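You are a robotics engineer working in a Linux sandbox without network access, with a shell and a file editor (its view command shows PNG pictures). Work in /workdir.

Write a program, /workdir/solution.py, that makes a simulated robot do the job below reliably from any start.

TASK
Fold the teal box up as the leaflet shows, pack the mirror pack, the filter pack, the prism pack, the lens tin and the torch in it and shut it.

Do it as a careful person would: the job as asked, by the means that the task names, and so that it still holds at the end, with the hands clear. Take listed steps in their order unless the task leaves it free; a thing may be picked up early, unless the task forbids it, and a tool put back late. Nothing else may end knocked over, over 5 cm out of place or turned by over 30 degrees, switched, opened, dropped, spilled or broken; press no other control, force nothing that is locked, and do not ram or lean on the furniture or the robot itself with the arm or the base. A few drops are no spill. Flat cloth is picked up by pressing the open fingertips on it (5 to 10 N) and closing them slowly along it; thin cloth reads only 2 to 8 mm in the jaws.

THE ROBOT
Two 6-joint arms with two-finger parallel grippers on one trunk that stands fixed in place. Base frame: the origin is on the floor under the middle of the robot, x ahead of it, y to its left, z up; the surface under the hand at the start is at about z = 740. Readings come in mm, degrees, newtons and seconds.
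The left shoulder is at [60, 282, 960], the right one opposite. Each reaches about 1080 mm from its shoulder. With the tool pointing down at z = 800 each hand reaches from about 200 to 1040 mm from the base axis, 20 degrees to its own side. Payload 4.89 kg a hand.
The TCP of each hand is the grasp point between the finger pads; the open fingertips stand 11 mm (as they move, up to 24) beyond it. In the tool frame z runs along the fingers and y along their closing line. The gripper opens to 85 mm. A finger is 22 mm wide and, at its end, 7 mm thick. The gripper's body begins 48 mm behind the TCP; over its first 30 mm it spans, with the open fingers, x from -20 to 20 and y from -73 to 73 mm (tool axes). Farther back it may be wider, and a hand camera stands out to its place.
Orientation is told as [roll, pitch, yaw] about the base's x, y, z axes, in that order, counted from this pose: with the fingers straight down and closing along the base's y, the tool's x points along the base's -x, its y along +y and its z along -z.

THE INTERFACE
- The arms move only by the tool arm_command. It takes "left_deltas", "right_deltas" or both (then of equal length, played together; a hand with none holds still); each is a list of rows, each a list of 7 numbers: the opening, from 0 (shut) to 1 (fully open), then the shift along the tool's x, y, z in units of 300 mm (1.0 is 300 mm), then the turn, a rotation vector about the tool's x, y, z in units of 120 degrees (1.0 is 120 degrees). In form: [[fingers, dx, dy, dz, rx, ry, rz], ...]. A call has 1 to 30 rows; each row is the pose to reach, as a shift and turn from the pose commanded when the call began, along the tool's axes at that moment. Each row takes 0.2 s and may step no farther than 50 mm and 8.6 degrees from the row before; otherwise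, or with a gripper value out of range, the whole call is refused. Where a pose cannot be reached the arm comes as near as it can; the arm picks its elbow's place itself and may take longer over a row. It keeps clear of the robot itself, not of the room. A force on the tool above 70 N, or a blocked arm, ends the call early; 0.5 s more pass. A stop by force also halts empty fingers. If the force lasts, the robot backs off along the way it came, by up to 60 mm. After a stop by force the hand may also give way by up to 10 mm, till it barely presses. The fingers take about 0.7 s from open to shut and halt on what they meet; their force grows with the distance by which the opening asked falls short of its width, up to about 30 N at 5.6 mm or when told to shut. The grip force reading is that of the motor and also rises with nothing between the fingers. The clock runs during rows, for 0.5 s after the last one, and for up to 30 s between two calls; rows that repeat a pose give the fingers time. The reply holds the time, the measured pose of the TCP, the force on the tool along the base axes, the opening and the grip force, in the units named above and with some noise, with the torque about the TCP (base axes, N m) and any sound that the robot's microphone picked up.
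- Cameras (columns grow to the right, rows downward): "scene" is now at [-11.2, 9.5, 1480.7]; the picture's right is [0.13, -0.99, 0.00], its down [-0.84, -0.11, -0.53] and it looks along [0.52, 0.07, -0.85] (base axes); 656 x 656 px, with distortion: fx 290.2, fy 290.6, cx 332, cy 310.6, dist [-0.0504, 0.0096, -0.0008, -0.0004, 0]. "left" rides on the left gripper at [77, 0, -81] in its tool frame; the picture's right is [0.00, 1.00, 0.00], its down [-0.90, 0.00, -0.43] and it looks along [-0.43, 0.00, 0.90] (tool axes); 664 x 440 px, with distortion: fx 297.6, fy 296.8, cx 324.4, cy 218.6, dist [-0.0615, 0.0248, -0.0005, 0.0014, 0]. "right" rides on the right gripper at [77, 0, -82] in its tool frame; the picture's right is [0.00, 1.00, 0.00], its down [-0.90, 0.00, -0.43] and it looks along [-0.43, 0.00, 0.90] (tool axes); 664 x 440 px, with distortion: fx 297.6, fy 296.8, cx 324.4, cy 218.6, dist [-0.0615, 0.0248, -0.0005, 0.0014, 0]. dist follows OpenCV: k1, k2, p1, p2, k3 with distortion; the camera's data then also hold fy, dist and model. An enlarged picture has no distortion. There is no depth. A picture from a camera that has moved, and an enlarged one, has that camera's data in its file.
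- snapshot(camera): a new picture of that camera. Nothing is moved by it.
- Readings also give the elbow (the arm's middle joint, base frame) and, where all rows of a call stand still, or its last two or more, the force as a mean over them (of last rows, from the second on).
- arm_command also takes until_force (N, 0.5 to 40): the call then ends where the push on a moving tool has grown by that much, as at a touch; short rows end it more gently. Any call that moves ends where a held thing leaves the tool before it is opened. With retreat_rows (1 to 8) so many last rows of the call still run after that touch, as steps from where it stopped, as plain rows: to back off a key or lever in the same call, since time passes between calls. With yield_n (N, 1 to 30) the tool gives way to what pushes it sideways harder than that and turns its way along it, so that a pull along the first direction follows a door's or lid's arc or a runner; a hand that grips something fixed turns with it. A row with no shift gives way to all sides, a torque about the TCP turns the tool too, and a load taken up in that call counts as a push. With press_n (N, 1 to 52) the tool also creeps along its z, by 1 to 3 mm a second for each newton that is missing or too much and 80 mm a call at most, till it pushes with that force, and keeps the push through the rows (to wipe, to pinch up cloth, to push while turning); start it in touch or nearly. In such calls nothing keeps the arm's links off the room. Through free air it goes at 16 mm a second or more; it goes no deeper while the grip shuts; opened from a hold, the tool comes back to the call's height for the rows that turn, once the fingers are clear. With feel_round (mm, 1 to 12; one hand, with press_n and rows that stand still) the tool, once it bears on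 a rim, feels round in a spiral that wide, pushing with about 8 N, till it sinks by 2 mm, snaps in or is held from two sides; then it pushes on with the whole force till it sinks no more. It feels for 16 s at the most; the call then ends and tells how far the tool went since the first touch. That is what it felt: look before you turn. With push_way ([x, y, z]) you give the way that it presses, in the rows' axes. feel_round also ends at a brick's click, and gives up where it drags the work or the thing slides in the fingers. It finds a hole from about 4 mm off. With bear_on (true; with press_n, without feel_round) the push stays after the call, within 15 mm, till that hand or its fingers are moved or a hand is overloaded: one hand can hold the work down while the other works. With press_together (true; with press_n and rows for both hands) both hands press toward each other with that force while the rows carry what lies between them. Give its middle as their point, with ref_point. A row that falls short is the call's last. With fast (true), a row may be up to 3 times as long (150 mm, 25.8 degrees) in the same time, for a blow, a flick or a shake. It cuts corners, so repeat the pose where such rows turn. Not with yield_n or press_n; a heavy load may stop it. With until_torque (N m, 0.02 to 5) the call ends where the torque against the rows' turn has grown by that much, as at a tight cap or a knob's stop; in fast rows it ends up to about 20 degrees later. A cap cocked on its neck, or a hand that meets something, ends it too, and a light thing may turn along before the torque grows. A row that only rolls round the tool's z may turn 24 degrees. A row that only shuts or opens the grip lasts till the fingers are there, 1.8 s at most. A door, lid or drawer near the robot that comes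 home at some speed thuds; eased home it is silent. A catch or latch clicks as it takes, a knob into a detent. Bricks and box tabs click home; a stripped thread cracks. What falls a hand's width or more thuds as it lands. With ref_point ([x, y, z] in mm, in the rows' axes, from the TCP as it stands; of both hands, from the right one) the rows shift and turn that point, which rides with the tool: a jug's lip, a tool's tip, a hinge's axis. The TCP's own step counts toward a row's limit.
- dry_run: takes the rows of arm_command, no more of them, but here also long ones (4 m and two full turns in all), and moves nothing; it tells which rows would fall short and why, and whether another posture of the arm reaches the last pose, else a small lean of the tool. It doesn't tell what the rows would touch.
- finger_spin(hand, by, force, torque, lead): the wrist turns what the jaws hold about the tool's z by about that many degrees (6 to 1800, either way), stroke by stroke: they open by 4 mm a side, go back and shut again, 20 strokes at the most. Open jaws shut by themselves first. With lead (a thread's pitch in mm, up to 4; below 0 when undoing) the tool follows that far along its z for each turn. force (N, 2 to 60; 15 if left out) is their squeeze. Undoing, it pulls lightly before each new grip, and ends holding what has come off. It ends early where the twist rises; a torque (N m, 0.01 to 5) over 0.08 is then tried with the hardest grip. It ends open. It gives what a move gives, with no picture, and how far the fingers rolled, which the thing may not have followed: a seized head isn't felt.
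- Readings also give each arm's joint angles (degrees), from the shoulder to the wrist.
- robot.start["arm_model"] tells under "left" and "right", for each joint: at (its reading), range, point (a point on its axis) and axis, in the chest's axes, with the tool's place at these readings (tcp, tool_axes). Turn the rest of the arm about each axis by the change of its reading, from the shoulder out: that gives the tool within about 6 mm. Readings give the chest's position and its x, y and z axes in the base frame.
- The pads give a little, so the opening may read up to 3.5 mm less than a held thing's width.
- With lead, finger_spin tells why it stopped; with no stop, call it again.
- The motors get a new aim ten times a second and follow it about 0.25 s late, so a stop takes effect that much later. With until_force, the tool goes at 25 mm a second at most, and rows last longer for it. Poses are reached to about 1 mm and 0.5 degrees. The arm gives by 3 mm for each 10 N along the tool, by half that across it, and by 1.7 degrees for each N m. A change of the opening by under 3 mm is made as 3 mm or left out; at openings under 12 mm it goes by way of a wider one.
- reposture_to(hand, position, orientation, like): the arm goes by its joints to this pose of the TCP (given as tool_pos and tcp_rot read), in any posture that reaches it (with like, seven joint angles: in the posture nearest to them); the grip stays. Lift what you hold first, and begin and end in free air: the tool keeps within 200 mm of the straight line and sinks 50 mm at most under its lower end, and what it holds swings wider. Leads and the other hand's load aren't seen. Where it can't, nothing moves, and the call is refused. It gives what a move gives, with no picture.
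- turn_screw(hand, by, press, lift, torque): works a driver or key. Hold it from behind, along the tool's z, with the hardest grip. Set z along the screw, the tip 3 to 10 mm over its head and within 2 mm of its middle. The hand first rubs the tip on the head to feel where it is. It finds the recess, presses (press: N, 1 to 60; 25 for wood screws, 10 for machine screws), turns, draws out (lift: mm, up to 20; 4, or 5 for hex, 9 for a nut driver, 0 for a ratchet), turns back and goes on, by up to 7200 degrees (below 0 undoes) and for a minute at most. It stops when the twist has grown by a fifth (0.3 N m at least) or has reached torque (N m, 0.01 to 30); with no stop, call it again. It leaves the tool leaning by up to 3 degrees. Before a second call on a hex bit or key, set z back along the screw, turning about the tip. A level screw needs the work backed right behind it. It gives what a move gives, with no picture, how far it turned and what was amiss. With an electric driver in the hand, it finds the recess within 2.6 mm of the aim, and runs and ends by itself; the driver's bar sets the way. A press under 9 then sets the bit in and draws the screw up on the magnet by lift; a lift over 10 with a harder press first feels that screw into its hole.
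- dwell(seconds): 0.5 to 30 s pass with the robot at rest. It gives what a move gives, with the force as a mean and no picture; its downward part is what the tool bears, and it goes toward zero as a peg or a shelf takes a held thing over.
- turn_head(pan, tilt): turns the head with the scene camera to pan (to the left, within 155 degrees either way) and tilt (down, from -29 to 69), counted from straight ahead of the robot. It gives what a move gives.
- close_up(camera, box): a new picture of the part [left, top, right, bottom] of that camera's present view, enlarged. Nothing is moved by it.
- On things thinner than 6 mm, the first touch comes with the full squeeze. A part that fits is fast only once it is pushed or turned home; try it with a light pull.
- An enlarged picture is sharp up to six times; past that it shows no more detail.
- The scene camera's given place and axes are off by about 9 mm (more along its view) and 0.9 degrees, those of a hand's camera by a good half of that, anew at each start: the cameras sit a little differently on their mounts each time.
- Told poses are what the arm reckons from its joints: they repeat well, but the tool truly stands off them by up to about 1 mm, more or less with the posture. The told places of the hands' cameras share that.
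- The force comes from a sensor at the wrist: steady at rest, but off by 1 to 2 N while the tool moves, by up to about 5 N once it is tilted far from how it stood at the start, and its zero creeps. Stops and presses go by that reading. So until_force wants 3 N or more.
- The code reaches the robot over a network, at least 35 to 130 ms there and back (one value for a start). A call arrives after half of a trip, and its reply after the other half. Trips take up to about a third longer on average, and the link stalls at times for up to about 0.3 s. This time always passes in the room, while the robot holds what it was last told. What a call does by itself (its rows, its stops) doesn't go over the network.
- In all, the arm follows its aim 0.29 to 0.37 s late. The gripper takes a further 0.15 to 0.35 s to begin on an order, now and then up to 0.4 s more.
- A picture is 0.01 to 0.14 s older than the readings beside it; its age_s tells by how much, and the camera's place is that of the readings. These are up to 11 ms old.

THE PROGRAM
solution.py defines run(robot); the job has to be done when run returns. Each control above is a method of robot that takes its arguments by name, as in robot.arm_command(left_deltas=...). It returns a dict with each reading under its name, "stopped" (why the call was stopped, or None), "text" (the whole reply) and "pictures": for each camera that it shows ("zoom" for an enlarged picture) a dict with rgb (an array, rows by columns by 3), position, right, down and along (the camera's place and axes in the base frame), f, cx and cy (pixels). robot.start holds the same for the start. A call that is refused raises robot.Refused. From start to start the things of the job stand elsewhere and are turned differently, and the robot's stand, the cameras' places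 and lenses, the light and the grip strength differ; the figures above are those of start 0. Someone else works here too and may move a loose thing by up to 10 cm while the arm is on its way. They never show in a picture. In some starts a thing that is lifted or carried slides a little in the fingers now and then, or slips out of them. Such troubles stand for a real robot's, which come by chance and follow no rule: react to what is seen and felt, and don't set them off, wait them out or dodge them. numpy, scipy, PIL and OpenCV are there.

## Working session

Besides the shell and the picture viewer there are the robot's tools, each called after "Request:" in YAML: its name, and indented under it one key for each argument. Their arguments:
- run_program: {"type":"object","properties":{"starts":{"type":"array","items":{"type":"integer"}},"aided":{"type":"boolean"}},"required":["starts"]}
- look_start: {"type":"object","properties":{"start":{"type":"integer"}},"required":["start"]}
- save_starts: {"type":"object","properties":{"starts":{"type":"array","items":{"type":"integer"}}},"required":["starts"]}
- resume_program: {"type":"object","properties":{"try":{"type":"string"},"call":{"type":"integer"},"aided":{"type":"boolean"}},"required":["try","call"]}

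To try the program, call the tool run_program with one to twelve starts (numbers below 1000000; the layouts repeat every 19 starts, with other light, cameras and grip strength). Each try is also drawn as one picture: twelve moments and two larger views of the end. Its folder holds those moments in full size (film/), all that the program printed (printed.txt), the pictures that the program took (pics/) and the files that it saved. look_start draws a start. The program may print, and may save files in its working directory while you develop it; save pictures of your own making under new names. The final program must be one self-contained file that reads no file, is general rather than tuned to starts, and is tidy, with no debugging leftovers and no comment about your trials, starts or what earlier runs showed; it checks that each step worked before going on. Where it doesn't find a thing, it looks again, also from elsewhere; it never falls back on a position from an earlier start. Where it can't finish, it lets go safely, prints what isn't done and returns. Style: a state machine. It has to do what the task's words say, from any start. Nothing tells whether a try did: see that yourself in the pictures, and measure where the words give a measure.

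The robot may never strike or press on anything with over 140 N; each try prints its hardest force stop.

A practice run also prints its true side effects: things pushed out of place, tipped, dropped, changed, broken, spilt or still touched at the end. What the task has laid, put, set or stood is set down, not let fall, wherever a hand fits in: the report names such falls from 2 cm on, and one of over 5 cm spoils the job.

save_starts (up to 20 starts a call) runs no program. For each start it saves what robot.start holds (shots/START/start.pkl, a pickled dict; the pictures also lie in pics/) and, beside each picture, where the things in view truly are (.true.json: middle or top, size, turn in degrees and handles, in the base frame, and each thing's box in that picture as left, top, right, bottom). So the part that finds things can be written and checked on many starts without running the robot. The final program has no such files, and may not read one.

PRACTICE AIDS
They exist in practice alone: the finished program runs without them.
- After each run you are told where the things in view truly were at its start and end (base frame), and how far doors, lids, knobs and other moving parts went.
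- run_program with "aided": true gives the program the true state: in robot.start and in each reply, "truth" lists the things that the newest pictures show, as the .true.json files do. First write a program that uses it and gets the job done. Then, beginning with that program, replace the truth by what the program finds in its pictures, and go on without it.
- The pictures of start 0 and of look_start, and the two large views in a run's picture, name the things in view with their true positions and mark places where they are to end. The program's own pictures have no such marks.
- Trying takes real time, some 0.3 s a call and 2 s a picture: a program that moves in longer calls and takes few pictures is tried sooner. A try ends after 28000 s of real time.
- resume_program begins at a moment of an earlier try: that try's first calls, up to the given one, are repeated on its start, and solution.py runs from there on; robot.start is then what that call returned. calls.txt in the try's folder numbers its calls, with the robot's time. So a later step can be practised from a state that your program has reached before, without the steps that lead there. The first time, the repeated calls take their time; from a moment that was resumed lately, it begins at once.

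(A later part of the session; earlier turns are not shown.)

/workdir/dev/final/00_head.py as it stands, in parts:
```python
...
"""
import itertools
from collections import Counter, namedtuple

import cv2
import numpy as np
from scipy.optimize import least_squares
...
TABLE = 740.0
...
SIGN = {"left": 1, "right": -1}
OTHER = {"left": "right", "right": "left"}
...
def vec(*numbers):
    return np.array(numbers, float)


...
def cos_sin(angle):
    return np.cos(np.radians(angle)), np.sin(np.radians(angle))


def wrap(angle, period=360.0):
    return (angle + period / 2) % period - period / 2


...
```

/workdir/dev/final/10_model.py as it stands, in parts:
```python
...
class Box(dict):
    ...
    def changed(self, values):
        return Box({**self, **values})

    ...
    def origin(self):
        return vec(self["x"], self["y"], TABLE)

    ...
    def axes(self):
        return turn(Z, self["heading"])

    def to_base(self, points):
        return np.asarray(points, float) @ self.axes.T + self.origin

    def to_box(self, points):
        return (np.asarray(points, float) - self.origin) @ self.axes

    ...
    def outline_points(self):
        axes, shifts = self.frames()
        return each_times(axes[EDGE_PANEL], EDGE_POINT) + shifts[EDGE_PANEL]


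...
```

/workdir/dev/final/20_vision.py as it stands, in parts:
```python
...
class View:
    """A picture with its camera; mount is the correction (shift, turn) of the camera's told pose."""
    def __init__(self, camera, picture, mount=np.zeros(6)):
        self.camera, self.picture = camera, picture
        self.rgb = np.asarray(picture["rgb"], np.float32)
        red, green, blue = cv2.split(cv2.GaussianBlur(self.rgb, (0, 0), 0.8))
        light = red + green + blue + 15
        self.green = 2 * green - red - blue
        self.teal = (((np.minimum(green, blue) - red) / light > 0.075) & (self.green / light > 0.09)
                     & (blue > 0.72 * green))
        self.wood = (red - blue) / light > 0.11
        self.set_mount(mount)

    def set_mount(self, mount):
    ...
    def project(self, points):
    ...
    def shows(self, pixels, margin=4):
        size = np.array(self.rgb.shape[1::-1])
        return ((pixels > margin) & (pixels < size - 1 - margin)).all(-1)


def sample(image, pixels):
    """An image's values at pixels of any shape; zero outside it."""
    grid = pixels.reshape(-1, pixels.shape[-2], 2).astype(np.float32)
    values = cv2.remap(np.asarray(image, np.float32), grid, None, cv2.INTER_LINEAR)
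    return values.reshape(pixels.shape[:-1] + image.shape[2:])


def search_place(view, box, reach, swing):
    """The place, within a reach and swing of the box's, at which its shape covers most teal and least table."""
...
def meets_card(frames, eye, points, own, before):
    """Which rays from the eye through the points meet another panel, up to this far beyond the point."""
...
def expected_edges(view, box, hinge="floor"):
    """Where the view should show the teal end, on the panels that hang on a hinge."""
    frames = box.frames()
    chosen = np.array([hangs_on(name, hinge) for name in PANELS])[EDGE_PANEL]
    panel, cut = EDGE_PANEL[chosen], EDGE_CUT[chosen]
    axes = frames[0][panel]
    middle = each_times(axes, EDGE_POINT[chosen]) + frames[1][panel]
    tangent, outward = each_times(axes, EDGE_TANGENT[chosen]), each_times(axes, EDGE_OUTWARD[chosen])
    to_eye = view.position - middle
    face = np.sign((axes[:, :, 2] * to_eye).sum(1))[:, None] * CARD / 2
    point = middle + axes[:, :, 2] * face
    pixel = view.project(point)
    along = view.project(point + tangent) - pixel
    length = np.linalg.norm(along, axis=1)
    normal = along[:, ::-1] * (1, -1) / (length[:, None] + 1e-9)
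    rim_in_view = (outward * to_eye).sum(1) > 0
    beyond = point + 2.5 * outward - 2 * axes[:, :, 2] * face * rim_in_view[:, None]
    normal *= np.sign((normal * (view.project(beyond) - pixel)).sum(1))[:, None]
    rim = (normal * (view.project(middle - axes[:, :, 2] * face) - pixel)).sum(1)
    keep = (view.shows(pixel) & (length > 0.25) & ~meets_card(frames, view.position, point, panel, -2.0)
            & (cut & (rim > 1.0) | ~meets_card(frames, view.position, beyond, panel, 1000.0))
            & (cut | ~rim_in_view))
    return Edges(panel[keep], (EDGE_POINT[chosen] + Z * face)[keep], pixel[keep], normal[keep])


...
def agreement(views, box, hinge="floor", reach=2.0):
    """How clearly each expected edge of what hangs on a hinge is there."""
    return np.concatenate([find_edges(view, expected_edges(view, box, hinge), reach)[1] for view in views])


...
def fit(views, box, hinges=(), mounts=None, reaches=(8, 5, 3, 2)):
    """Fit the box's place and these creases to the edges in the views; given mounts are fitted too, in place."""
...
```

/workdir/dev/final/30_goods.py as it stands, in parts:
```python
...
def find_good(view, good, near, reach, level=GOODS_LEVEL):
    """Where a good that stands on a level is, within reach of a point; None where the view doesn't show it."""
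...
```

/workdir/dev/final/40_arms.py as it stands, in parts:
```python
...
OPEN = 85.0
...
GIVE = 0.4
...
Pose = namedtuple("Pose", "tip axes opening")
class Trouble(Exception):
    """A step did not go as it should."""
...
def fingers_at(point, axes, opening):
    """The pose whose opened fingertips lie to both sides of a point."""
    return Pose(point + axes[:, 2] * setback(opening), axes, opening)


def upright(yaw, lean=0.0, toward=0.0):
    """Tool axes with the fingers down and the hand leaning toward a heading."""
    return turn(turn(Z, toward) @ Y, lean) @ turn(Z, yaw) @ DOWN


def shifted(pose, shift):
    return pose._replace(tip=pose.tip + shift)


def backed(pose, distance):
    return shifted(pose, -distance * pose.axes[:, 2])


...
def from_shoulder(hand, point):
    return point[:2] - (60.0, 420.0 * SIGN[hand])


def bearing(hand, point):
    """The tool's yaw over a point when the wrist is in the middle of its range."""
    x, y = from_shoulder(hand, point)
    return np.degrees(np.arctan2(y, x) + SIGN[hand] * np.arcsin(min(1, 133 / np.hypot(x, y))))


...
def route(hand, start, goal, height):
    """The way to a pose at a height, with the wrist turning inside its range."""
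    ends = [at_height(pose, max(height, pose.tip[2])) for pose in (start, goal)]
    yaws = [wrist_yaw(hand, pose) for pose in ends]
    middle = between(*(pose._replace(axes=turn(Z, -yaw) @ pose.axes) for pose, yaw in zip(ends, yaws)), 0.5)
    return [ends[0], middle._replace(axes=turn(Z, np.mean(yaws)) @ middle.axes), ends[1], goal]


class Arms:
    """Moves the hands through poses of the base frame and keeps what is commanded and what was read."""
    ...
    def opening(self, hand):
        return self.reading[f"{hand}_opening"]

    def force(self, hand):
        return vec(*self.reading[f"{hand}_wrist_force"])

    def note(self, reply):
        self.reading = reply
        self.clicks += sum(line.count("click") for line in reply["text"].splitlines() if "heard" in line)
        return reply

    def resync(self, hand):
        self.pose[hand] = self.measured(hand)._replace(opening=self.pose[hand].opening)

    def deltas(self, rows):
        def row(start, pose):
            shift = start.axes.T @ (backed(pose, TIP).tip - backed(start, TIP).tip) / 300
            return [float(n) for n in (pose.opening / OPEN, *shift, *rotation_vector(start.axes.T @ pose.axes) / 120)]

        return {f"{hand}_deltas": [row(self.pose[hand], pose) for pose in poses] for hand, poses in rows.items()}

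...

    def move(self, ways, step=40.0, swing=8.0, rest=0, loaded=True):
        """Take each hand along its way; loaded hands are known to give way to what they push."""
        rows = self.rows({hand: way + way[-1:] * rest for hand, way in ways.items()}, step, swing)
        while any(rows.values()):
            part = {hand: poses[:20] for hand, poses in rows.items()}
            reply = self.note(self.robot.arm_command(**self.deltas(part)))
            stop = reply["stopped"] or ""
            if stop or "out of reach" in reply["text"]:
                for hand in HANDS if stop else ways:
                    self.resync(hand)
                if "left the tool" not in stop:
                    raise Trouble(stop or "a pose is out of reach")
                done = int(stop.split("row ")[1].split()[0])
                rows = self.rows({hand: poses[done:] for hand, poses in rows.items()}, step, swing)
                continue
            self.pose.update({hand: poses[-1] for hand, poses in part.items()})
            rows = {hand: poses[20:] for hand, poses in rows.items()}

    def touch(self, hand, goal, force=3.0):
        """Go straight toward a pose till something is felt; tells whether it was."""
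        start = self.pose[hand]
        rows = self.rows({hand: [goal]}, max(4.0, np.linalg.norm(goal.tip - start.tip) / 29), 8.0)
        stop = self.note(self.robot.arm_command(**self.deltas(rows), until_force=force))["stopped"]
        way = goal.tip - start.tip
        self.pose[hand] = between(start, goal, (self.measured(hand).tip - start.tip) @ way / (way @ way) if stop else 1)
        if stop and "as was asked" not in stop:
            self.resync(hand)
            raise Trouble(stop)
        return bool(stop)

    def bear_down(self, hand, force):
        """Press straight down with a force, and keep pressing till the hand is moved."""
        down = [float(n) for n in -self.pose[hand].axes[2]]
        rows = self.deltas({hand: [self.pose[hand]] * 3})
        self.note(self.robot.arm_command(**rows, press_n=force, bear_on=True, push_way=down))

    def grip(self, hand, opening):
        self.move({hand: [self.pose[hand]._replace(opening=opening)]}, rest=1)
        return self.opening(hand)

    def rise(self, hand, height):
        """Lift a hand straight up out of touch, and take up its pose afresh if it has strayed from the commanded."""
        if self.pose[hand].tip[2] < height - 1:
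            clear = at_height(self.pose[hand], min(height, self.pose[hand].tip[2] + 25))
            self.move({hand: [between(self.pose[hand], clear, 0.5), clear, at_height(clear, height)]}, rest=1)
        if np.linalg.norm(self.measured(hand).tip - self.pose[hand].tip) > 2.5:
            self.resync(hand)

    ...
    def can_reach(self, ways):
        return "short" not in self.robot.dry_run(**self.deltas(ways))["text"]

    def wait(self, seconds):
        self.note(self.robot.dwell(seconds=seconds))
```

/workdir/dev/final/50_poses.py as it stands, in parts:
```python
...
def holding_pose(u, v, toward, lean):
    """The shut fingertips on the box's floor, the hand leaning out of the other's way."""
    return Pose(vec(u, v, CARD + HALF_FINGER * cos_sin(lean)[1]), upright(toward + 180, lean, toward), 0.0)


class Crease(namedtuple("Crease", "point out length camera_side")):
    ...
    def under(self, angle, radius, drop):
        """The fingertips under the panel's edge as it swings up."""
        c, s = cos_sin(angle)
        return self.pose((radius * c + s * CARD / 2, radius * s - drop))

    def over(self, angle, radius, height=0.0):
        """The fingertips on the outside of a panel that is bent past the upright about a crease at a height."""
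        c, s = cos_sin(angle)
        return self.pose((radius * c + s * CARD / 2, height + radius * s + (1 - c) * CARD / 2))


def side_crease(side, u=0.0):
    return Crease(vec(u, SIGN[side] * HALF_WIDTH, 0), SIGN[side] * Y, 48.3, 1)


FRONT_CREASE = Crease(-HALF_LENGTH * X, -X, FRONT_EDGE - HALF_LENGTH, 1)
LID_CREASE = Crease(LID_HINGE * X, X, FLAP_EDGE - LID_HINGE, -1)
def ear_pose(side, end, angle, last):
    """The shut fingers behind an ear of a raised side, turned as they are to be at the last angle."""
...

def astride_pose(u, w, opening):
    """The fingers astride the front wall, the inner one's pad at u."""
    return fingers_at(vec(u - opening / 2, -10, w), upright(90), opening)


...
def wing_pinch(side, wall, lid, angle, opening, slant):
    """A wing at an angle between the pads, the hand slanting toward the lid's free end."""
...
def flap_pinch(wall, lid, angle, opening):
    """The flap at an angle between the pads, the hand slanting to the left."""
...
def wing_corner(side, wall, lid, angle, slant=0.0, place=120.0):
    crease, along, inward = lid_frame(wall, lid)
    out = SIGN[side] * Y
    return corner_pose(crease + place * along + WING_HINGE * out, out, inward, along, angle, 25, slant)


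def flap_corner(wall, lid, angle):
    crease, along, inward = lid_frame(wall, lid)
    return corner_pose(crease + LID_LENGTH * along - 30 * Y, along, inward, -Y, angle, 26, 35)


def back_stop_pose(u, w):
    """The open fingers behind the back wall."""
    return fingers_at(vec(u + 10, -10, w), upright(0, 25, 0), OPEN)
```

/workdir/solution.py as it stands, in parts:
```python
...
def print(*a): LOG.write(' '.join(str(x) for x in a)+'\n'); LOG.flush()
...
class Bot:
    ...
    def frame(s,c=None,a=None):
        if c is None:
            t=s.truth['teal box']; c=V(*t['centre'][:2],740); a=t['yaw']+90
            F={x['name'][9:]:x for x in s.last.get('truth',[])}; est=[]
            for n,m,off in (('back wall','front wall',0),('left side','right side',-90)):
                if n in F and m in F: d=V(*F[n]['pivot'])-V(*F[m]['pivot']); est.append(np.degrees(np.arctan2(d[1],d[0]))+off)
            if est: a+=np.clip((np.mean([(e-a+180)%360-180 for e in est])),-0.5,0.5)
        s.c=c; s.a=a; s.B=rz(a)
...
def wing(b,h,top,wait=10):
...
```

```bash
cd /workdir; python3 - <<'E'
f='dev/final/40_arms.py'; s=open(f).read()
a=s.index("    def move(self"); b=s.index("    def touch(self")
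s=s[:a]+'''    def move(self, ways, step=40.0, swing=8.0, rest=0):
        """Take each hand along its way; a stop because the fingers lost touch with something is passed over."""
        rows = self.rows({hand: way + way[-1:] * rest for hand, way in ways.items()}, step, swing)
        stops = 0
        while any(rows.values()):
            part = {hand: poses[:20] for hand, poses in rows.items()}
            reply = self.note(self.robot.arm_command(**self.deltas(part)))
            stop = reply["stopped"]
            if not stop and "out of reach" not in reply["text"]:
                self.pose.update({hand: poses[-1] for hand, poses in part.items()})
                rows = {hand: poses[20:] for hand, poses in rows.items()}
                continue
            for hand in HANDS if stop else ways:
                self.resync(hand)
            stops += 1
            if "left the tool" not in (stop or "") or stops > 5:
                raise Trouble(stop or "a pose is out of reach")
            done = int(re.search(r"row (\\d+)|$", stop).group(1) or 0)
            rows = self.rows({hand: poses[done:] or poses[-1:] for hand, poses in rows.items()}, step, swing)

'''+s[b:]
open(f,'w').write(s)
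f='dev/final/00_head.py'; s=open(f).read()
s=s.replace("import itertools\nfrom collections import Counter, namedtuple\n","import itertools\nimport re\nfrom collections import Counter, namedtuple\nfrom enum import Enum\n")
open(f,'w').write(s)
f='dev/final/20_vision.py'; s=open(f).read()
s=s.replace('''        self.wood = (red - blue) / light > 0.11
''','''        self.wood = (red - blue) / light > 0.11
        self.dark = (light < 190) & ~self.teal
''')
s=s.replace('''    keep = (view.shows(pixel) & (length > 0.25) & ~meets_card(frames, view.position, point, panel, -2.0)
''','''    behind_finger = sample(view.dark, pixel[:, None] - normal[:, None] * vec(3, 6)[:, None]).min(1) > 0.5
    keep = (view.shows(pixel) & ~behind_finger & (length > 0.25)
            & ~meets_card(frames, view.position, point, panel, -2.0)
''')
s=s.rstrip('\n')+'''


def merit(views, box):
    return (agreement(views, box) - 0.4).sum()


def measure(views, box, expected):
    """The box as the views show it, where these creases were just to be bent to the expected angles."""
    hinges = list(expected)
    guesses = [fit(views, guess, hinges, reaches=(16, 10, 6, 4, 2)) for guess in (box.changed(expected), box)]
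    return max(guesses, key=lambda guess: merit(views, guess))


def obstructed(views, points):
    """Which points of the table are in some view, and in none of them bare wood or card."""
    shown, bare = False, False
    for view in views:
        pixels = view.project(points)
        shown |= view.shows(pixels) & (sample(view.dark, pixels) < 0.5)
        bare |= sample(cv2.blur(np.float32(view.wood | view.teal), (5, 5)), pixels) > 0.5
    return shown & ~bare


'''
open(f,'w').write(s)
E
cat > dev/final/60_job.py <<'E'
# ---------------------------------------------------------------------------- the job

SIDES = [f"{side} side" for side in HANDS]
WINGS = [f"{side} wing" for side in HANDS]
EARS = [(side, end) for side in ("right", "left") for end in ("front", "back")]
FOLDING_PLACES = [(515.0, 290.0), (520.0, 302.0), (525.0, 315.0), (530.0, 330.0)]
PACKING_PLACE = (440.0, 290.0)
SETTING_TIME = 10


class Job:
    """The robot's skills with the box, and what is known of the box and the goods."""

    def __init__(self, robot):
        self.robot, self.arms = robot, Arms(robot)
        self.mounts = {hand: np.zeros(6) for hand in HANDS}
        self.box, self.expected, self.table_views = None, {}, []
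        self.folding_place = FOLDING_PLACES[0]
        self.packed = {}

    # ------------------------------------------------------------------------ moving about the box

    def placed(self, pose):
        return Pose(self.box.to_base(pose.tip), self.box.axes @ pose.axes, pose.opening)

    def go(self, hand, *poses, **how):
        self.arms.move({hand: [self.placed(pose) for pose in poses]}, **how)

    def go_both(self, *pairs, **how):
        self.arms.move({hand: [self.placed(pose) for pose in way] for hand, way in zip(HANDS, zip(*pairs))}, **how)

    def headroom(self):
        return max(self.box.outline_points()[:, 2].max() + 50, TABLE + 110)

    def travel(self, hand, pose, height=None):
        self.arms.travel(hand, self.placed(pose), self.headroom() if height is None else TABLE + height)

    def park(self, hand):
        x, y = (450, 570) if hand == "left" else (440, min(self.box["y"], 290) - 350)
        tip = vec(x, y, TABLE + 190)
        height = self.headroom() if hand == "left" else TABLE + 130
        self.arms.travel(hand, Pose(tip, upright(bearing(hand, tip)), OPEN), height)

    def let_go(self):
        """Free both hands of whatever they pinch or press."""
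        for hand in HANDS:
            if 1.5 < self.arms.opening(hand) < 25:
                self.arms.grip(hand, 30.0)
            self.arms.move({hand: [backed(self.arms.pose[hand], 45)]}, step=15, rest=1)
            self.arms.resync(hand)

    # ------------------------------------------------------------------------ looking

    def view(self, camera):
        picture = self.robot.snapshot(camera=camera)["pictures"][camera]
        return View(camera, picture, self.mounts.get(camera, np.zeros(6)))

    def view_from(self, hand, tip, yaw, height=None):
        middle = bearing(hand, tip)
        pose = Pose(tip, upright(middle + np.clip(wrap(yaw - middle), -155, 155)), OPEN)
        self.arms.travel(hand, pose, height or tip[2])
        return self.view(hand)

    def search_table(self, box):
        """Roughly where the box is, by the head's camera; the head turns where it doesn't see it."""
        for pan in (None, 15, 40, -10):
            if pan is not None:
                self.arms.note(self.robot.turn_head(pan=pan, tilt=58))
            found, score = search_place(self.view("scene"), box.changed({"x": 520, "y": 200}), 400, 180)
            if score > 0.55:
                return found
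        raise Trouble("the box is not in sight")

    def find_blank(self):
        """Find the flat blank, and from views of it how the cameras sit on the hands."""
        box = self.box = self.search_table(Box(dict.fromkeys(PLACE + HINGES, 0.0)))
        self.park("right")
        views = [self.view_from("left", box.to_base((75, 0, 290)), box["heading"] - 90)]
        box = search_place(views[0], box, 120, 18)[0]
        views += [self.view_from("left", box.to_base((150, 0, 200)), box["heading"]),
                  self.view_from("left", box.to_base((0, 0, 220)), box["heading"] + 90)]
        self.park("left")
        middle = box.to_base(50 * X)
        views += [self.view_from("right", middle + (-20, -140, 250), 90),
                  self.view_from("right", middle + (-60, -60, 190), 0)]
        box = fit(views, box, mounts=self.mounts, reaches=(16, 10, 6, 4, 2, 2))
        if min(agreement([view], box).mean() for view in views) < 0.7:
            raise Trouble("the views of the blank don't agree")
        self.box, self.table_views = box, views
        self.folding_place = min(FOLDING_PLACES, key=self.crowding)

    def inspect(self):
        """Clear the hands and measure the box: its place, the creases just worked on and what is in it."""
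        for hand in HANDS:
            self.arms.rise(hand, TABLE + 110)
        self.park("right")
        for attempt in range(3):
            shape = self.box.to_box(self.box.changed(self.expected).outline_points())
            (front, _, _), (back, _, top) = shape.min(0), shape.max(0)
            height = max(240, top + 60, self.headroom() - TABLE)
            views = [self.view_from("left", self.box.to_base(((front + back) / 2, 25, height)), self.box["heading"] - 90),
                     self.view_from("left", self.box.to_base((front + 130, 0, height)), self.box["heading"])]
            box = measure(views, self.box, self.expected)
            if agreement(views, box).mean() < 0.6:
                box = measure(views, search_place(views[0], self.box, 130, 42)[0], self.expected)
            if agreement(views, box).mean() >= 0.6:
                self.box, self.expected = box, {}
                self.packed = self.goods_inside(views)
                return
            self.park("left")
            self.box = self.search_table(self.box)
        raise Trouble("the box doesn't look as it should")

    def confirm(self, hand):
        """Refine the box's place from where a hand is about to work; it must not have been moved."""
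        views = [self.view(hand)]
        box = fit(views, self.box, reaches=(8, 5, 3, 2))
        if agreement(views, box).mean() < 0.55 or np.linalg.norm(box.origin - self.box.origin) > 10:
            raise Trouble("the box is not where it was")
        self.box = box

    def goods_inside(self, views):
        """The goods that are seen lying in the open box, with their places in the box frame."""
        if self.box["flap"] < 50 or self.box["back wall"] > 65:
            return self.packed
        inside = {}
        for name, view in itertools.product(GOODS, views):
            sighting = find_good(view, GOODS[name], self.box.origin, 75)
            if sighting and np.abs(self.box.to_box(sighting.middle)[:2]).max() < 75:
                inside[name] = self.box.to_box(sighting.middle)[:2]
        return inside

    # ------------------------------------------------------------------------ moving the box

    def is_at(self, place):
        return np.linalg.norm(self.box.origin[:2] - place) < 14 and abs(self.box["heading"]) < 5

    def finger_room(self, box, crease):
        """How much of the table, where the fingers come down beside a flat panel, is taken."""
        spots = [crease.point + crease.out * (crease.length + d) + np.cross(Z, crease.out) * t
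                 for d in range(8, 42, 6) for t in range(-60, 61, 10)]
        return obstructed(self.table_views, box.to_base(spots)).mean()

    def crowding(self, place):
        box = self.box.changed(dict(zip(PLACE, (*place, 0.0))))
        taken = self.finger_room(box, side_crease("right")) + obstructed(self.table_views, box.outline_points()).mean()
        return round(float(taken), 2)

    def sliding_way(self, place, pinch):
        """The box's places on a way to a place that sweeps over least of what else is on the table."""
        start, goal = vec(*(self.box[key] for key in PLACE)), vec(*place, 0)
        shape = self.box.to_box(self.box.outline_points()) * (1.04, 1.08, 0)

        def way(x, y, turned):
            via = vec(*(start + goal)[:2] / 2 + (x, y), start[2] * (1 - turned))
            stations = np.vstack([np.linspace(start, via, 6)[1:], np.linspace(via, goal, 6)[1:]])
            return [self.box.changed(dict(zip(PLACE, station))) for station in stations]

        def cost(via):
            boxes = way(*via)
            nearest = min(np.linalg.norm(from_shoulder("left", box.to_base(pinch.tip))) for box in boxes)
            swept = obstructed(self.table_views, np.array([box.to_base(shape) for box in boxes])).sum()
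            return swept + max(0, 320 - nearest) * 10 + np.hypot(*via[:2]) / 20 + 6 * abs(via[2] - 0.5)

        return way(*min(itertools.product((-50, 0, 50), (0, 40, 80), (0.1, 0.5, 0.9)), key=cost))

    def slide_box(self, place):
        """Take the box by a raised side and slide it to a place."""
        side = "left" if self.box["left side"] > 70 else "right"
        lean = 30 * cos_sin(self.box[f"{side} side"])[0]
        pinch = Pose(vec(40, SIGN[side] * (HALF_WIDTH + 0.5), 18), upright(0), 0.0)
        beside = shifted(pinch, SIGN[side] * lean * Y)._replace(opening=32.0)
        self.travel("left", shifted(beside, 60 * Z))
        self.confirm("left")
        self.go("left", shifted(beside, 40 * Z))
        if self.arms.touch("left", self.placed(beside), 4.0):
            raise Trouble("the fingers don't get astride the side")
        self.go("left", pinch, rest=1)
        if not 1.5 < self.arms.opening("left") < 6:
            raise Trouble("the side is not in the fingers")
        way = []
        for self.box in self.sliding_way(place, pinch):
            way.append(self.placed(shifted(pinch, 2 * Z)))
        self.arms.move({"left": way + [self.placed(pinch)]}, step=20, swing=5)
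        self.arms.grip("left", 32.0)

    # ------------------------------------------------------------------------ folding

    def hold_down(self, holder, hold, force, hover):
        """Pin the floor with one hand and bring the other to hover over its work."""
        worker = OTHER[holder]
        goals = {holder: shifted(hold, 60 * Z), worker: hover}
        for hand in HANDS:
            self.travel(hand, goals[hand], None if hand == "left" else 130)
        if not self.arms.touch(holder, self.placed(shifted(hold, -6 * Z)), 4.0):
            raise Trouble("the floor of the box is not felt")
        if abs(self.arms.pose[holder].tip[2] - TABLE - hold.tip[2]) > 4:
            raise Trouble("the finger has met something else than the floor")
        self.arms.bear_down(holder, force)
        self.confirm(worker)

    def pry_up(self, hand, crease, angle, push):
        """Get both fingertips under a panel's edge; returns the crease as felt and how far in they are.

        One finger lifts the edge by friction while the other waits on the table, then they change over.
        """
        edge = crease.length
        self.go(hand, crease.pose((edge + 7, 12)))
        if not self.arms.touch(hand, self.placed(crease.pose((edge + 7, -5)))):
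            raise Trouble("the table is not felt")
        level = self.arms.pose[hand].tip[2] - self.placed(crease.pose((edge + 7, 0))).tip[2]
        if level > 2.2:
            raise Trouble("the fingers have come down on something")
        crease = crease._replace(point=crease.point + level * Z)
        near, far = edge - push * GIVE, edge + 4
        if edge * cos_sin(angle)[1] > 5:
            self.go(hand, crease.pose((near, 0.5)), step=3)
            return crease, near
        self.go(hand, crease.pose((edge + 5, -0.4), (edge + 12, 0.8)), step=4, rest=1)
        unloaded = self.arms.force(hand)
        self.go(hand, crease.pose((near, -0.4), (far, 0.8)), step=2, rest=1)
        felt = (self.arms.force(hand) - unloaded) @ self.box.axes @ crease.out
        slack = np.clip((push - felt) * GIVE, -1.5, 2.5)
        near, far = near - slack, far - slack
        self.go(hand, crease.pose((near, -0.4), (far, 0.8)), step=1, rest=1)
        self.go(hand, crease.pose((near, 6), (far, 0.5)), step=1, rest=1)
        self.go(hand, crease.pose((near, 6), (near, 0.5)), crease.pose((far, 6), (near, 0.5)), step=1, swing=1.5, rest=1)
        self.go(hand, crease.pose((far, 0.5), (near, 0.5)), crease.pose((near, 0.5)), step=1, swing=1.5, rest=1)
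        return crease, near

    def side_plan(self, lifter, side, u):
        crease = side_crease(side, u)
        return lifter, side, crease, holding_pose(u / 2, -30 * SIGN[side], -90 * SIGN[side], 20)

    def raise_first_side(self):
        """Raise the side that has room beside it and that the arms reach where the blank lies."""
        plans = [self.side_plan("left" if (self.box.axes @ Y)[1] * SIGN[side] > 0 else "right", side, u)
                 for side in HANDS for u in (0, 28, -28)]

        def cost(plan):
            lifter, _, crease, _ = plan
            reach = np.linalg.norm(from_shoulder(lifter, self.box.to_base(crease.pose((55, 0)).tip)))
            return 20 * self.finger_room(self.box, crease) + abs(crease.point[0]) / 200 + abs(reach - 560) / 1000

        for hand in HANDS:
            self.park(hand)
        for lifter, side, crease, hold in sorted(plans, key=cost):
            poses = {lifter: [crease.pose((55, 130)), crease.pose((62, -5)), crease.over(152, 40)],
                     OTHER[lifter]: [shifted(hold, 60 * Z), hold, hold]}
            ways = {hand: route(hand, self.arms.pose[hand], self.placed(way[0]), TABLE + 130)[1:]
                    + [self.placed(pose) for pose in way[1:]] for hand, way in poses.items()}
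            if self.arms.can_reach(ways):
                return self.raise_side(lifter, side, crease, hold)
        raise Trouble("no side of the blank is in reach")

    def raise_second_side(self):
        side = min(HANDS, key=lambda side: self.box[f"{side} side"])
        self.raise_side(*self.side_plan(side, side, 0))

    def raise_side(self, hand, side, crease, hold):
        """Lift a side and bend it far past the upright, so that it springs back to stand."""
        self.expected = {f"{side} side": 86, f"{side} front ear": -12, f"{side} back ear": -12}
        self.hold_down(OTHER[hand], hold, 30, crease.pose((55, 130)))
        crease, radius = self.pry_up(hand, crease, self.box[f"{side} side"], 11)
        self.go(hand, *(crease.under(angle, radius, 5.5) for angle in range(10, 51, 5)), crease.pose((12, 30)), step=4)
        self.go(hand, *(crease.over(angle, 40.3) for angle in (*range(90, 147, 8), 152)), step=6, rest=1)
        self.arms.wait(SETTING_TIME)
        self.go(hand, *(crease.over(angle, 40.3) for angle in range(152, 89, -10)),
                crease.pose((15, 38)), crease.pose((30, 42)), crease.pose((30, 90)), step=12)

    def open_ears(self):
        return [(side, end) for side, end in EARS if self.box[f"{side} {end} ear"] < 68]

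    def fold_ears(self):
        """Sweep the open ears of one side inward."""
        hand = self.open_ears()[0][0]
        ends = [end for side, end in self.open_ears() if side == hand]
        self.expected = {f"{hand} side": 84, **{f"{hand} {end} ear": 83 for end in ends}}
        hover = Pose(vec(0, SIGN[hand] * 130, 170), upright(-90 * SIGN[hand]), OPEN)
        self.hold_down(OTHER[hand], holding_pose(0, -30 * SIGN[hand], -90 * SIGN[hand], 20), 25, hover)
        for end in ends:
            way, last = (-1, 137) if end == "front" else (1, 145)
            self.travel(hand, ear_pose(hand, way, -40, last), 75)
            self.go(hand, *(ear_pose(hand, way, angle, last) for angle in (*range(-24, last, 12), last)), step=10, rest=1)
            self.arms.wait(SETTING_TIME)
            self.go(hand, *(ear_pose(hand, way, angle, last) for angle in (*range(last, 62, -15), 62)), step=15)

    def raise_front_wall(self):
        """Lift the front wall and bend its top over the ears."""
        self.expected = {"front wall": 52, "wall top": 31, "inner wall": 16, "left front ear": 85, "right front ear": 85}
        self.hold_down("left", holding_pose(35, 30, 70, 25), 30, FRONT_CREASE.pose((110, 130)))
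        crease, _ = self.pry_up("right", FRONT_CREASE, self.box["front wall"], 6)
        angles = (6, 10, 14, 18, 22, 28, 34, 40, 50, 60, 70, 80, 90)
        self.go("right", *(crease.under(angle, crease.length - 2, 6 + angle / 12) for angle in angles), step=6)
        self.go("right", *(crease.over(angle, 44, 47.8) for angle in (110, 135, 160, 180)), step=6, rest=1)
        self.arms.wait(SETTING_TIME)
        self.go("right", *(crease.over(angle, 44, 47.8) for angle in (160, 135, 110)),
                crease.pose((10, 90)), crease.pose((55, 85)), crease.pose((65, 120)), step=12)

    def front_stands(self):
        return self.box["front wall"] > 80 and self.box["wall top"] + self.box["inner wall"] > 160

    def roll_front_wall(self):
        """Roll the inner wall down between the fingers, then press its tabs into their slots."""
        self.expected = {"front wall": 89, "wall top": 89, "inner wall": 90,
                         "left front ear": 90, "right front ear": 90, "left side": 89, "right side": 89}
        self.hold_down("left", holding_pose(35, 30, 70, 25), 30, Pose(vec(-130, -30, 170), upright(90), OPEN))
        if not self.front_stands():
            edge = self.box.to_box(self.box.outline_points()[EDGE_PANEL == list(PANELS).index("inner wall")])
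            u, _, w = edge[edge[:, 2].argmax()]
            self.go("right", astride_pose(u - 25, 130, 60), astride_pose(u - 25, min(w - 14, 80), 60))
            self.go("right", *(astride_pose(*stage) for stage in ROLL[:2]), step=12, rest=1)
            for stage in ROLL[2:]:
                self.go("right", astride_pose(*stage), step=4, rest=1)
            self.arms.grip("right", 34.0)
            self.arms.rise("right", TABLE + 85)
        self.arms.clicks = 0
        for v in (0, -48, 30):
            top = Pose(vec(-88, v, 62), upright(90), 0.0)
            self.go("right", shifted(top, 18 * Z), rest=2)
            self.go("right", top)
            self.go("right", shifted(top, -24 * Z), step=2, rest=3)
            self.arms.rise("right", TABLE + 80)
            if self.arms.clicks >= 2:
                break

    def hold_for_lid(self, hover):
        self.hold_down("right", holding_pose(-28, -30, -105, 25), 35, hover)

    def hold_under_lid(self):
        height = self.headroom() - TABLE + 10
        self.hold_for_lid(Pose(vec(140, 60, max(height, 200)), upright(-90), OPEN))

    def lift_lid(self):
        """Bend the lid up off the table, so that its wings can be pinched."""
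        self.expected = {"back wall": 0, "lid": 23, "flap": 1}
        self.hold_for_lid(LID_CREASE.pose((LID_CREASE.length - 30, 170)))
        crease, radius = self.pry_up("left", LID_CREASE, self.box["lid"], 7)
        angles = (3, 6, 9, 12, 16, 20, 25, 30, 35, 40, 46, 52, 58, 62)
        self.go("left", *(crease.under(a, radius, 6 + max(0, a - 25) / 2) for a in angles), step=15, rest=1)
        self.arms.wait(SETTING_TIME)
        self.go("left", *(crease.under(angle, crease.length, 22) for angle in (55, 45, 35, 25)),
                crease.pose((crease.length + 12, 75)), crease.pose((crease.length + 12, 150)), step=25)

    def pinch(self, pose):
        """Close the left hand on a panel of the lid."""
        self.travel("left", backed(pose, 55))
        self.go("left", backed(pose, 35))
        if self.arms.touch("left", self.placed(pose), 6.0):
            raise Trouble("a finger has met the panel's edge")
        if not 1.5 < self.arms.grip("left", 0.0) < 6:
            raise Trouble("the panel is not in the fingers")

    def unpinch(self):
        self.arms.grip("left", 30.0)
        self.arms.move({"left": [backed(self.arms.pose["left"], 75)]})

    def raise_back_wall(self):
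        """Swing the back wall upright by the lid's left wing."""
        wall, lid = self.box["back wall"], self.box["lid"]
        self.expected = {"back wall": 41, "lid": lid + 3, "left wing": 14}
        self.hold_under_lid()
        self.pinch(wing_pinch("left", wall, lid, 15, 44.0, 45))
        self.go("left", *(wing_pinch("left", angle, lid, 15, 0.0, 45) for angle in np.linspace(wall, 90, 14)), rest=1)
        self.arms.wait(SETTING_TIME)
        self.go("left", *(wing_pinch("left", angle, lid + 4, 15, 0.0, 45) for angle in range(80, 39, -10)))
        self.unpinch()

    def fold_wing(self):
        side = min(HANDS, key=lambda side: self.box[f"{side} wing"] > 58)
        wall, lid, start = self.box["back wall"], self.box["lid"], self.box[f"{side} wing"]
        slant = 45 if side == "left" else 50
        self.expected = {"back wall": wall, "lid": lid, f"{side} wing": 70}
        self.hold_under_lid()
        self.pinch(wing_pinch(side, wall, lid, start, 50.0, slant))
        self.go("left", *(wing_pinch(side, wall, lid, angle, 0.0, slant) for angle in np.linspace(start, 128, 9)), rest=1)
        self.arms.wait(3)
        self.go("left", *(wing_pinch(side, wall, lid, angle, 0.0, slant) for angle in (110, 90, 70)))
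        self.unpinch()

    def fold_flap(self):
        """Roll the flap inward; the lid is let down meanwhile, to keep the wrist in its range."""
        wall, lid, start = self.box["back wall"], self.box["lid"], self.box["flap"]
        self.expected = {"back wall": 34, "lid": 24, "flap": 73}

        def rolled(angle, lowered):
            return flap_pinch(wall + (25 - wall) * lowered, lid + (12.5 - lid) * lowered, angle, 0.0)

        self.hold_under_lid()
        self.pinch(flap_pinch(wall, lid, start, 50.0))
        self.go("left", *(rolled(start + (125 - start) * part, part) for part in np.linspace(0, 1, 8)), rest=1)
        self.arms.wait(SETTING_TIME)
        self.go("left", rolled(110, 0.88), rolled(90, 0.7), rolled(74, 0.3))
        self.unpinch()

    # ------------------------------------------------------------------------ packing

    def unpacked(self):
        return [name for name in GOODS if name not in self.packed]

    def search_good(self, name):
        for x, y in ((400, -110), (530, -110), (300, -60), (430, -300), (400, 110)):
            view = self.view_from("right", vec(x, y, TABLE + 280), 0)
            sighting = find_good(view, GOODS[name], vec(x + 20, y), 280)
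            if sighting:
                return sighting
        raise Trouble(f"the {name} is not in sight")

    def take(self, name):
        """Pick a good up across its width, after a last look from right over it."""
        good, sighting = GOODS[name], self.search_good(name)
        yaw = self.box["heading"]
        for _ in range(4):
            if sighting.heading is not None:
                yaw = 10 + wrap(sighting.heading - 10, 180)
            grasp = fingers_at(sighting.middle + (good.height - 12) * Z, upright(yaw), good.width)
            hover = shifted(grasp, 30 * Z)._replace(opening=good.width + 16)
            self.arms.travel("right", hover, hover.tip[2] + 20)
            aimed, sighting = sighting, find_good(self.view("right"), good, sighting.middle, 25)
            if not sighting:
                raise Trouble(f"the {name} is not where it was")
            turned = 0 if sighting.heading is None else wrap(sighting.heading - yaw, 180)
            if np.linalg.norm(sighting.middle - aimed.middle) < 2.5 and abs(turned) < 3:
                break
        if self.arms.touch("right", shifted(hover, sighting.middle - aimed.middle - 30 * Z)):
            raise Trouble(f"the fingers don't get round the {name}")
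        if abs(self.arms.grip("right", 0.0) - good.width) > 5:
            self.arms.grip("right", hover.opening)
            raise Trouble(f"the {name} is not in the fingers")
        return self.arms.pose["right"]

    def carry(self, good, *poses):
        self.arms.move({"right": list(poses)}, step=25, swing=6, rest=1)
        if self.arms.opening("right") < good.width - 8:
            raise Trouble("a good has slipped out of the fingers")

    def set_down(self, good, pose):
        """Lower a good till it stands, and open the fingers."""
        self.arms.touch("right", shifted(pose, -7 * Z))
        self.arms.grip("right", good.width + 6)

    def pack_good(self):
        """Carry the next good low over the table, lift it over the wall and set it down on its spot."""
        name = self.unpacked()[0]
        good = GOODS[name]
        grasp = self.take(name)
        hold = grasp.tip[2] - GOODS_LEVEL
        spot = self.placed(Pose(vec(*good.spot, CARD + hold), upright(0), 0.0))
        beside = shifted(spot, self.box.axes @ Y * (-135 - good.spot[1]))
        way = [shifted(grasp, 32 * Z), shifted(beside, 33 * Z), shifted(beside, 62 * Z), shifted(spot, 62 * Z)]
        try:
            for pose in way[:3]:
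                self.carry(good, pose)
            view = self.view("right")
            self.confirm("right")
        except Trouble:
            if self.arms.opening("right") >= good.width - 8:
                self.arms.move({"right": way[1::-1]}, step=25, swing=6)
                self.set_down(good, grasp)
            raise
        foot = way[2].tip - hold * Z
        held = find_good(view, good, foot, 15, foot[2]) or Sighting(foot, None)
        askew = 0 if held.heading is None else np.clip(wrap(held.heading - self.box["heading"], 180), -12, 12)
        slid = np.clip((held.middle - foot) @ spot.axes[:, 0], -12, 12)
        spot = self.placed(Pose(vec(*good.spot, CARD + hold), upright(-askew), 0.0))
        spot = shifted(spot, -slid * spot.axes[:, 0])
        self.carry(good, shifted(spot, 62 * Z))
        self.set_down(good, spot)

    # ------------------------------------------------------------------------ shutting

    def lid_angle(self):
        return self.box["back wall"] + self.box["lid"]

    def guide_wings_in(self):
        """Bring the lid over with a hand on each corner, pressing the wings in so that they enter the box."""
        def corner(side, wall, lid, wing):
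            slant = np.interp(wall + lid, (48, 66, 86, 104, 118, 128, 136), (68, 60, 45, 30, 15, 5, 0))
            return wing_corner(side, wall, lid, wing, slant, np.interp(wall + lid, (48, 104), (100, 120)))

        wall, lid = min(self.box["back wall"] - 2, 60), min(self.box["lid"] - 8, 44)
        self.expected = {"back wall": 88, "lid": 68, "left wing": 88, "right wing": 88,
                         "left back ear": 90, "right back ear": 90}
        self.travel("left", shifted(corner("left", wall, lid, 40), 65 * Y))
        self.go("left", corner("left", wall, lid, 58), step=20)
        stages = [stage for stage in ((40, 26), (50, 36), (60, 44)) if sum(stage) >= wall + lid]
        self.go("left", *(corner("left", *stage, 58) for stage in stages), step=15, rest=1)
        self.travel("right", shifted(corner("right", 58, 42, 40), -45 * Y), 200)
        self.go("right", corner("right", 60, 44, 58), step=20, rest=1)
        try:
            for stage in ((62, 45), (70, 48), (76, 52), (80, 56), (83, 60), (85, 65), (86, 70)):
                self.go_both([corner(side, *stage, 94) for side in HANDS], step=7, rest=1)
                if max(np.linalg.norm(self.arms.force(hand)) for hand in HANDS) > 20:
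                    raise Trouble("a wing has caught on a side")
            self.go_both([corner(side, 86, 74, 86) for side in HANDS], step=6, rest=1)
        finally:
            self.arms.move({hand: [backed(self.arms.pose[hand], 50)] for hand in HANDS}, step=20)

    def tuck_flap(self):
        """With the left hand behind the box, tuck the flap behind the front wall and press the lid down."""
        wall, lid = self.box["back wall"], self.box["lid"]
        self.expected = {"back wall": 88, "lid": 92, "flap": 88}
        self.travel("left", back_stop_pose(120, 110))
        self.go("left", back_stop_pose(115, 36))
        self.go("left", back_stop_pose(HALF_LENGTH + CARD / 2, 36), step=5, rest=1)
        if wall + lid < 168:
            start = flap_corner(wall - 2, lid - 2, 55)
            self.travel("right", backed(start, 45), 180)
            self.go("right", start, step=15, rest=1)
            for stage in ((68, 80), (68, 95), (68, 108), (74, 106), (78, 106), (80.5, 106), (80.5, 88)):
                self.go("right", flap_corner(90, *stage), step=6, rest=1)
                if np.linalg.norm(self.arms.force("right")) > 20:
                    break
            self.arms.move({"right": [backed(self.arms.pose["right"], 45)]}, step=20)
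        press = Pose(vec(-65, 0, 54), upright(90, 20, -100), 0.0)
        self.travel("right", shifted(press, 45 * Z), 110)
        self.arms.touch("right", self.placed(press), 14.0)
        self.arms.wait(2)
        self.arms.rise("right", TABLE + 110)
        self.go("left", back_stop_pose(112, 40), step=5)


# ---------------------------------------------------------------------------- the state machine

class State(Enum):
    FIND_BLANK = "finding the blank"
    FIRST_SIDE = "raising the first side"
    SECOND_SIDE = "raising the second side"
    EARS = "folding the ears in"
    FRONT_WALL = "raising the front wall"
    ROLL = "rolling the front wall in and locking its tabs"
    LID = "lifting the lid"
    BACK_WALL = "raising the back wall"
    WINGS = "folding the wings"
    FLAP = "folding the flap"
    PACK = "packing the goods"
    WINGS_IN = "guiding the wings into the box"
    FLAP_IN = "tucking the flap in and shutting the lid"


# What a state does, how often it may do so, where the box has to stand for it and how to tell that it is done.
Rule = namedtuple("Rule", "action attempts place is_done")
RULES = {
    State.FIND_BLANK: Rule(Job.find_blank, 4, None, lambda job: bool(job.table_views)),
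    State.FIRST_SIDE: Rule(Job.raise_first_side, 6, None, lambda job: max(job.box[side] for side in SIDES) > 72),
    State.SECOND_SIDE: Rule(Job.raise_second_side, 8, "folding", lambda job: min(job.box[side] for side in SIDES) > 72),
    State.EARS: Rule(Job.fold_ears, 8, "folding", lambda job: not job.open_ears()),
    State.FRONT_WALL: Rule(Job.raise_front_wall, 6, "folding", lambda job: job.box["front wall"] > 38),
    State.ROLL: Rule(Job.roll_front_wall, 5, "folding", lambda job: job.front_stands() and job.arms.clicks > 0),
    State.LID: Rule(Job.lift_lid, 8, "packing", lambda job: job.lid_angle() > 14),
    State.BACK_WALL: Rule(Job.raise_back_wall, 5, "packing", lambda job: job.box["back wall"] > 26),
    State.WINGS: Rule(Job.fold_wing, 7, "packing", lambda job: min(job.box[wing] for wing in WINGS) > 58),
    State.FLAP: Rule(Job.fold_flap, 5, "packing", lambda job: job.box["flap"] > 58),
    State.PACK: Rule(Job.pack_good, 20, "packing", lambda job: not job.unpacked()),
    State.WINGS_IN: Rule(Job.guide_wings_in, 4, "packing", lambda job: job.lid_angle() > 148),
    State.FLAP_IN: Rule(Job.tuck_flap, 4, None, lambda job: job.lid_angle() > 175),
}


def attempt(job, action, *arguments):
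    """Run an action; where it goes wrong, say why and free the hands."""
    try:
        action(job, *arguments)
        return True
    except (Trouble, job.robot.Refused) as trouble:
        print(f"{action.__name__}: {trouble}")
    try:
        job.let_go()
    except (Trouble, job.robot.Refused) as trouble:
        print(f"let_go: {trouble}")
    return False


def step(job, state):
    """Do a state's action once, or first bring the box to its place; then look at what came of it."""
    rule = RULES[state]
    place = {"folding": job.folding_place, "packing": PACKING_PLACE}.get(rule.place)
    if place and not job.is_at(place):
        attempt(job, Job.slide_box, place)
    else:
        attempt(job, rule.action)
    return state is State.FIND_BLANK or any(attempt(job, Job.inspect) for _ in range(2))


def run(robot):
    job, attempts = Job(robot), Counter()
    pending = list(State)
    while pending:
        state = pending[0]
        if RULES[state].is_done(job):
            pending.pop(0)
            continue
        attempts[state] += 1
        if attempts[state] > RULES[state].attempts or not step(job, state):
            break
    for hand in HANDS if job.box else ():
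        attempt(job, Job.park, hand)
    print("Not done: " + "; ".join(state.value for state in pending) if pending else "The box is packed and shut.")
E
python3 - <<'E'
f='/workdir/dev/final/50_poses.py'; s=open(f).read()
s=s.replace('''def astride_pose(''','''# The inner pad's u, the fingertips' w and the opening that roll the inner wall down.
ROLL = [(-100, 82, 60), (-63, 71, 55), (-55, 55, 50), (-54.5, 42.4, 44), (-59.6, 32.5, 35), (-61, 20, 32),
        (-65, 13, 28), (-70, 10, 23), (-75, 10, 18), (-80, 10, 13), (-83.5, 10, 9)]


def astride_pose(''')
open(f,'w').write(s)
E
cat dev/e1[0-4].py | grep -n -B2 -A12 jaw | head -50; grep -n -A25 "^def run" runs/021_start0/solution.py | head -40; cat runs/021_start0/log.txt | cut -c1-200
```

```text
238:def run(robot):
239-    b=begin(robot); h='right'
240-    for u,w,o in ((-61,20,32),(-65,13,28),(-70,10,23),(-75,10,18),(-80,10,13),(-83.5,10,9)):
241-        b.go(step=5,hold=2,right=jaw(b,u,w,o)); st(b,f'{u},{w},{o}',h)
242-    b.go(hold=2,right=(None,None,0)); st(b,'shut',h)
243-    for k in range(4):
244-        b.go(step=2,hold=2,right=(b.p[h]+V(0,0,3),)); st(b,'up',h); b.show('')
245-    b.snap('right','shut')
246-    b.go(hold=2,right=(None,None,0.4)); st(b,'open',h)
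247-    up(b,'right',70); st(b,'free','right')
248-    b.snap('right','end')
[518. 291. 740.] 0.1655928942076912 back wall 0, front wall 90, inner wall 44, left back ear 85, left front ear 92, left lid wing 0, left side 88, lid -0, lid flap -0, right back ear 87, right front e
-61,20,32 fw=89 wt=97 iw=44 lfe=90 rfe=90 ls=90 rs=90 | tip -77.3,-9.6,19.4 F 1.6,-0.5,3.1 g 32.8 0.6
  STOP stopped in row 4 (right hand): the held thing left the tool; the commanded pose is now the measured one
-65,13,28 fw=89 wt=97 iw=54 lfe=90 rfe=90 ls=90 rs=90 | tip -78.5,-10.0,12.7 F 0.1,0.2,1.2 g 28.9 2.3
  STOP stopped in row 3 (right hand): the held thing left the tool; the commanded pose is now the measured one
-70,10,23 fw=89 wt=95 iw=65 lfe=90 rfe=90 ls=90 rs=90 | tip -81.2,-9.8,10.3 F 0.1,-0.9,-0.2 g 23.7 9.8
-75,10,18 fw=89 wt=86 iw=78 lfe=90 rfe=90 ls=90 rs=89 | tip -83.4,-10.0,10.8 F 2.1,-0.7,2.2 g 21.2 11.7
-80,10,13 fw=89 wt=73 iw=99 lfe=90 rfe=90 ls=90 rs=89 | tip -86.4,-10.0,11.4 F 1.0,-1.7,5.0 g 15.2 6.1
-83.5,10,9 fw=90 wt=71 iw=109 lfe=90 rfe=90 ls=90 rs=89 | tip -88.0,-9.9,11.4 F 1.0,-0.4,2.4 g 9.2 9.2
shut fw=90 wt=72 iw=108 lfe=90 rfe=90 ls=90 rs=89 | tip -88.0,-9.9,11.4 F 0.7,-0.7,2.0 g 9.2 9.3
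up fw=90 wt=72 iw=108 lfe=90 rfe=90 ls=90 rs=89 | tip -87.8,-10.0,13.4 F 1.0,-0.1,-2.4 g 9.2 9.0
 t=314.0  | l 35.3,29.7,7.7 F 0.3,0.9,1.8 | r -87.8,-10.0,13.4 F 1.0,-0.1,-2.4 g9.2
up fw=90 wt=72 iw=108 lfe=90 rfe=90 ls=90 rs=89 | tip -87.6,-10.4,16.1 F 1.7,0.7,-4.4 g 9.6 9.5
 t=315.5  | l 34.8,29.8,8.6 F -0.6,0.4,3.5 | r -87.6,-10.4,16.1 F 1.7,0.7,-4.4 g9.6
up fw=90 wt=72 iw=108 lfe=90 rfe=90 ls=90 rs=89 | tip -87.9,-10.6,18.4 F 2.7,1.0,-6.5 g 9.6 29.4
 t=317.6  | l 34.8,29.5,9.1 F -2.0,-0.3,5.9 | r -87.9,-10.6,18.4 F 2.7,1.0,-6.5 g9.6
up fw=90 wt=72 iw=108 lfe=90 rfe=90 ls=90 rs=89 | tip -87.8,-11.1,20.2 F 3.6,2.1,-8.6 g 9.6 29.3
 t=319.2  | l 34.5,29.2,9.8 F -2.5,-1.1,7.7 | r -87.8,-11.1,20.2 F 3.6,2.1,-8.6 g9.6
SNAP shut back wall 3, front wall 90, inner wall 108, left back ear 85, left front ear 90, left lid wing 0, left side 90, lid 0, lid flap 0, right back ear 87, right front ear 90, right lid wing 0, ri
open fw=90 wt=74 iw=104 lfe=90 rfe=90 ls=90 rs=89 | tip -87.6,-10.5,18.5 F 0.4,-0.2,-0.8 g 34.1 0.1
free fw=90 wt=75 iw=104 lfe=90 rfe=90 ls=89 rs=89 | tip -88.3,-10.7,89.6 F 0.7,-0.4,-1.5 g 34.5 0.1
SNAP end back wall 0, front wall 90, inner wall 104, left back ear 85, left front ear 90, left lid wing 0, left side 89, lid -0, lid flap 0, right back ear 87, right front ear 90, right lid wing 0, ri
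```

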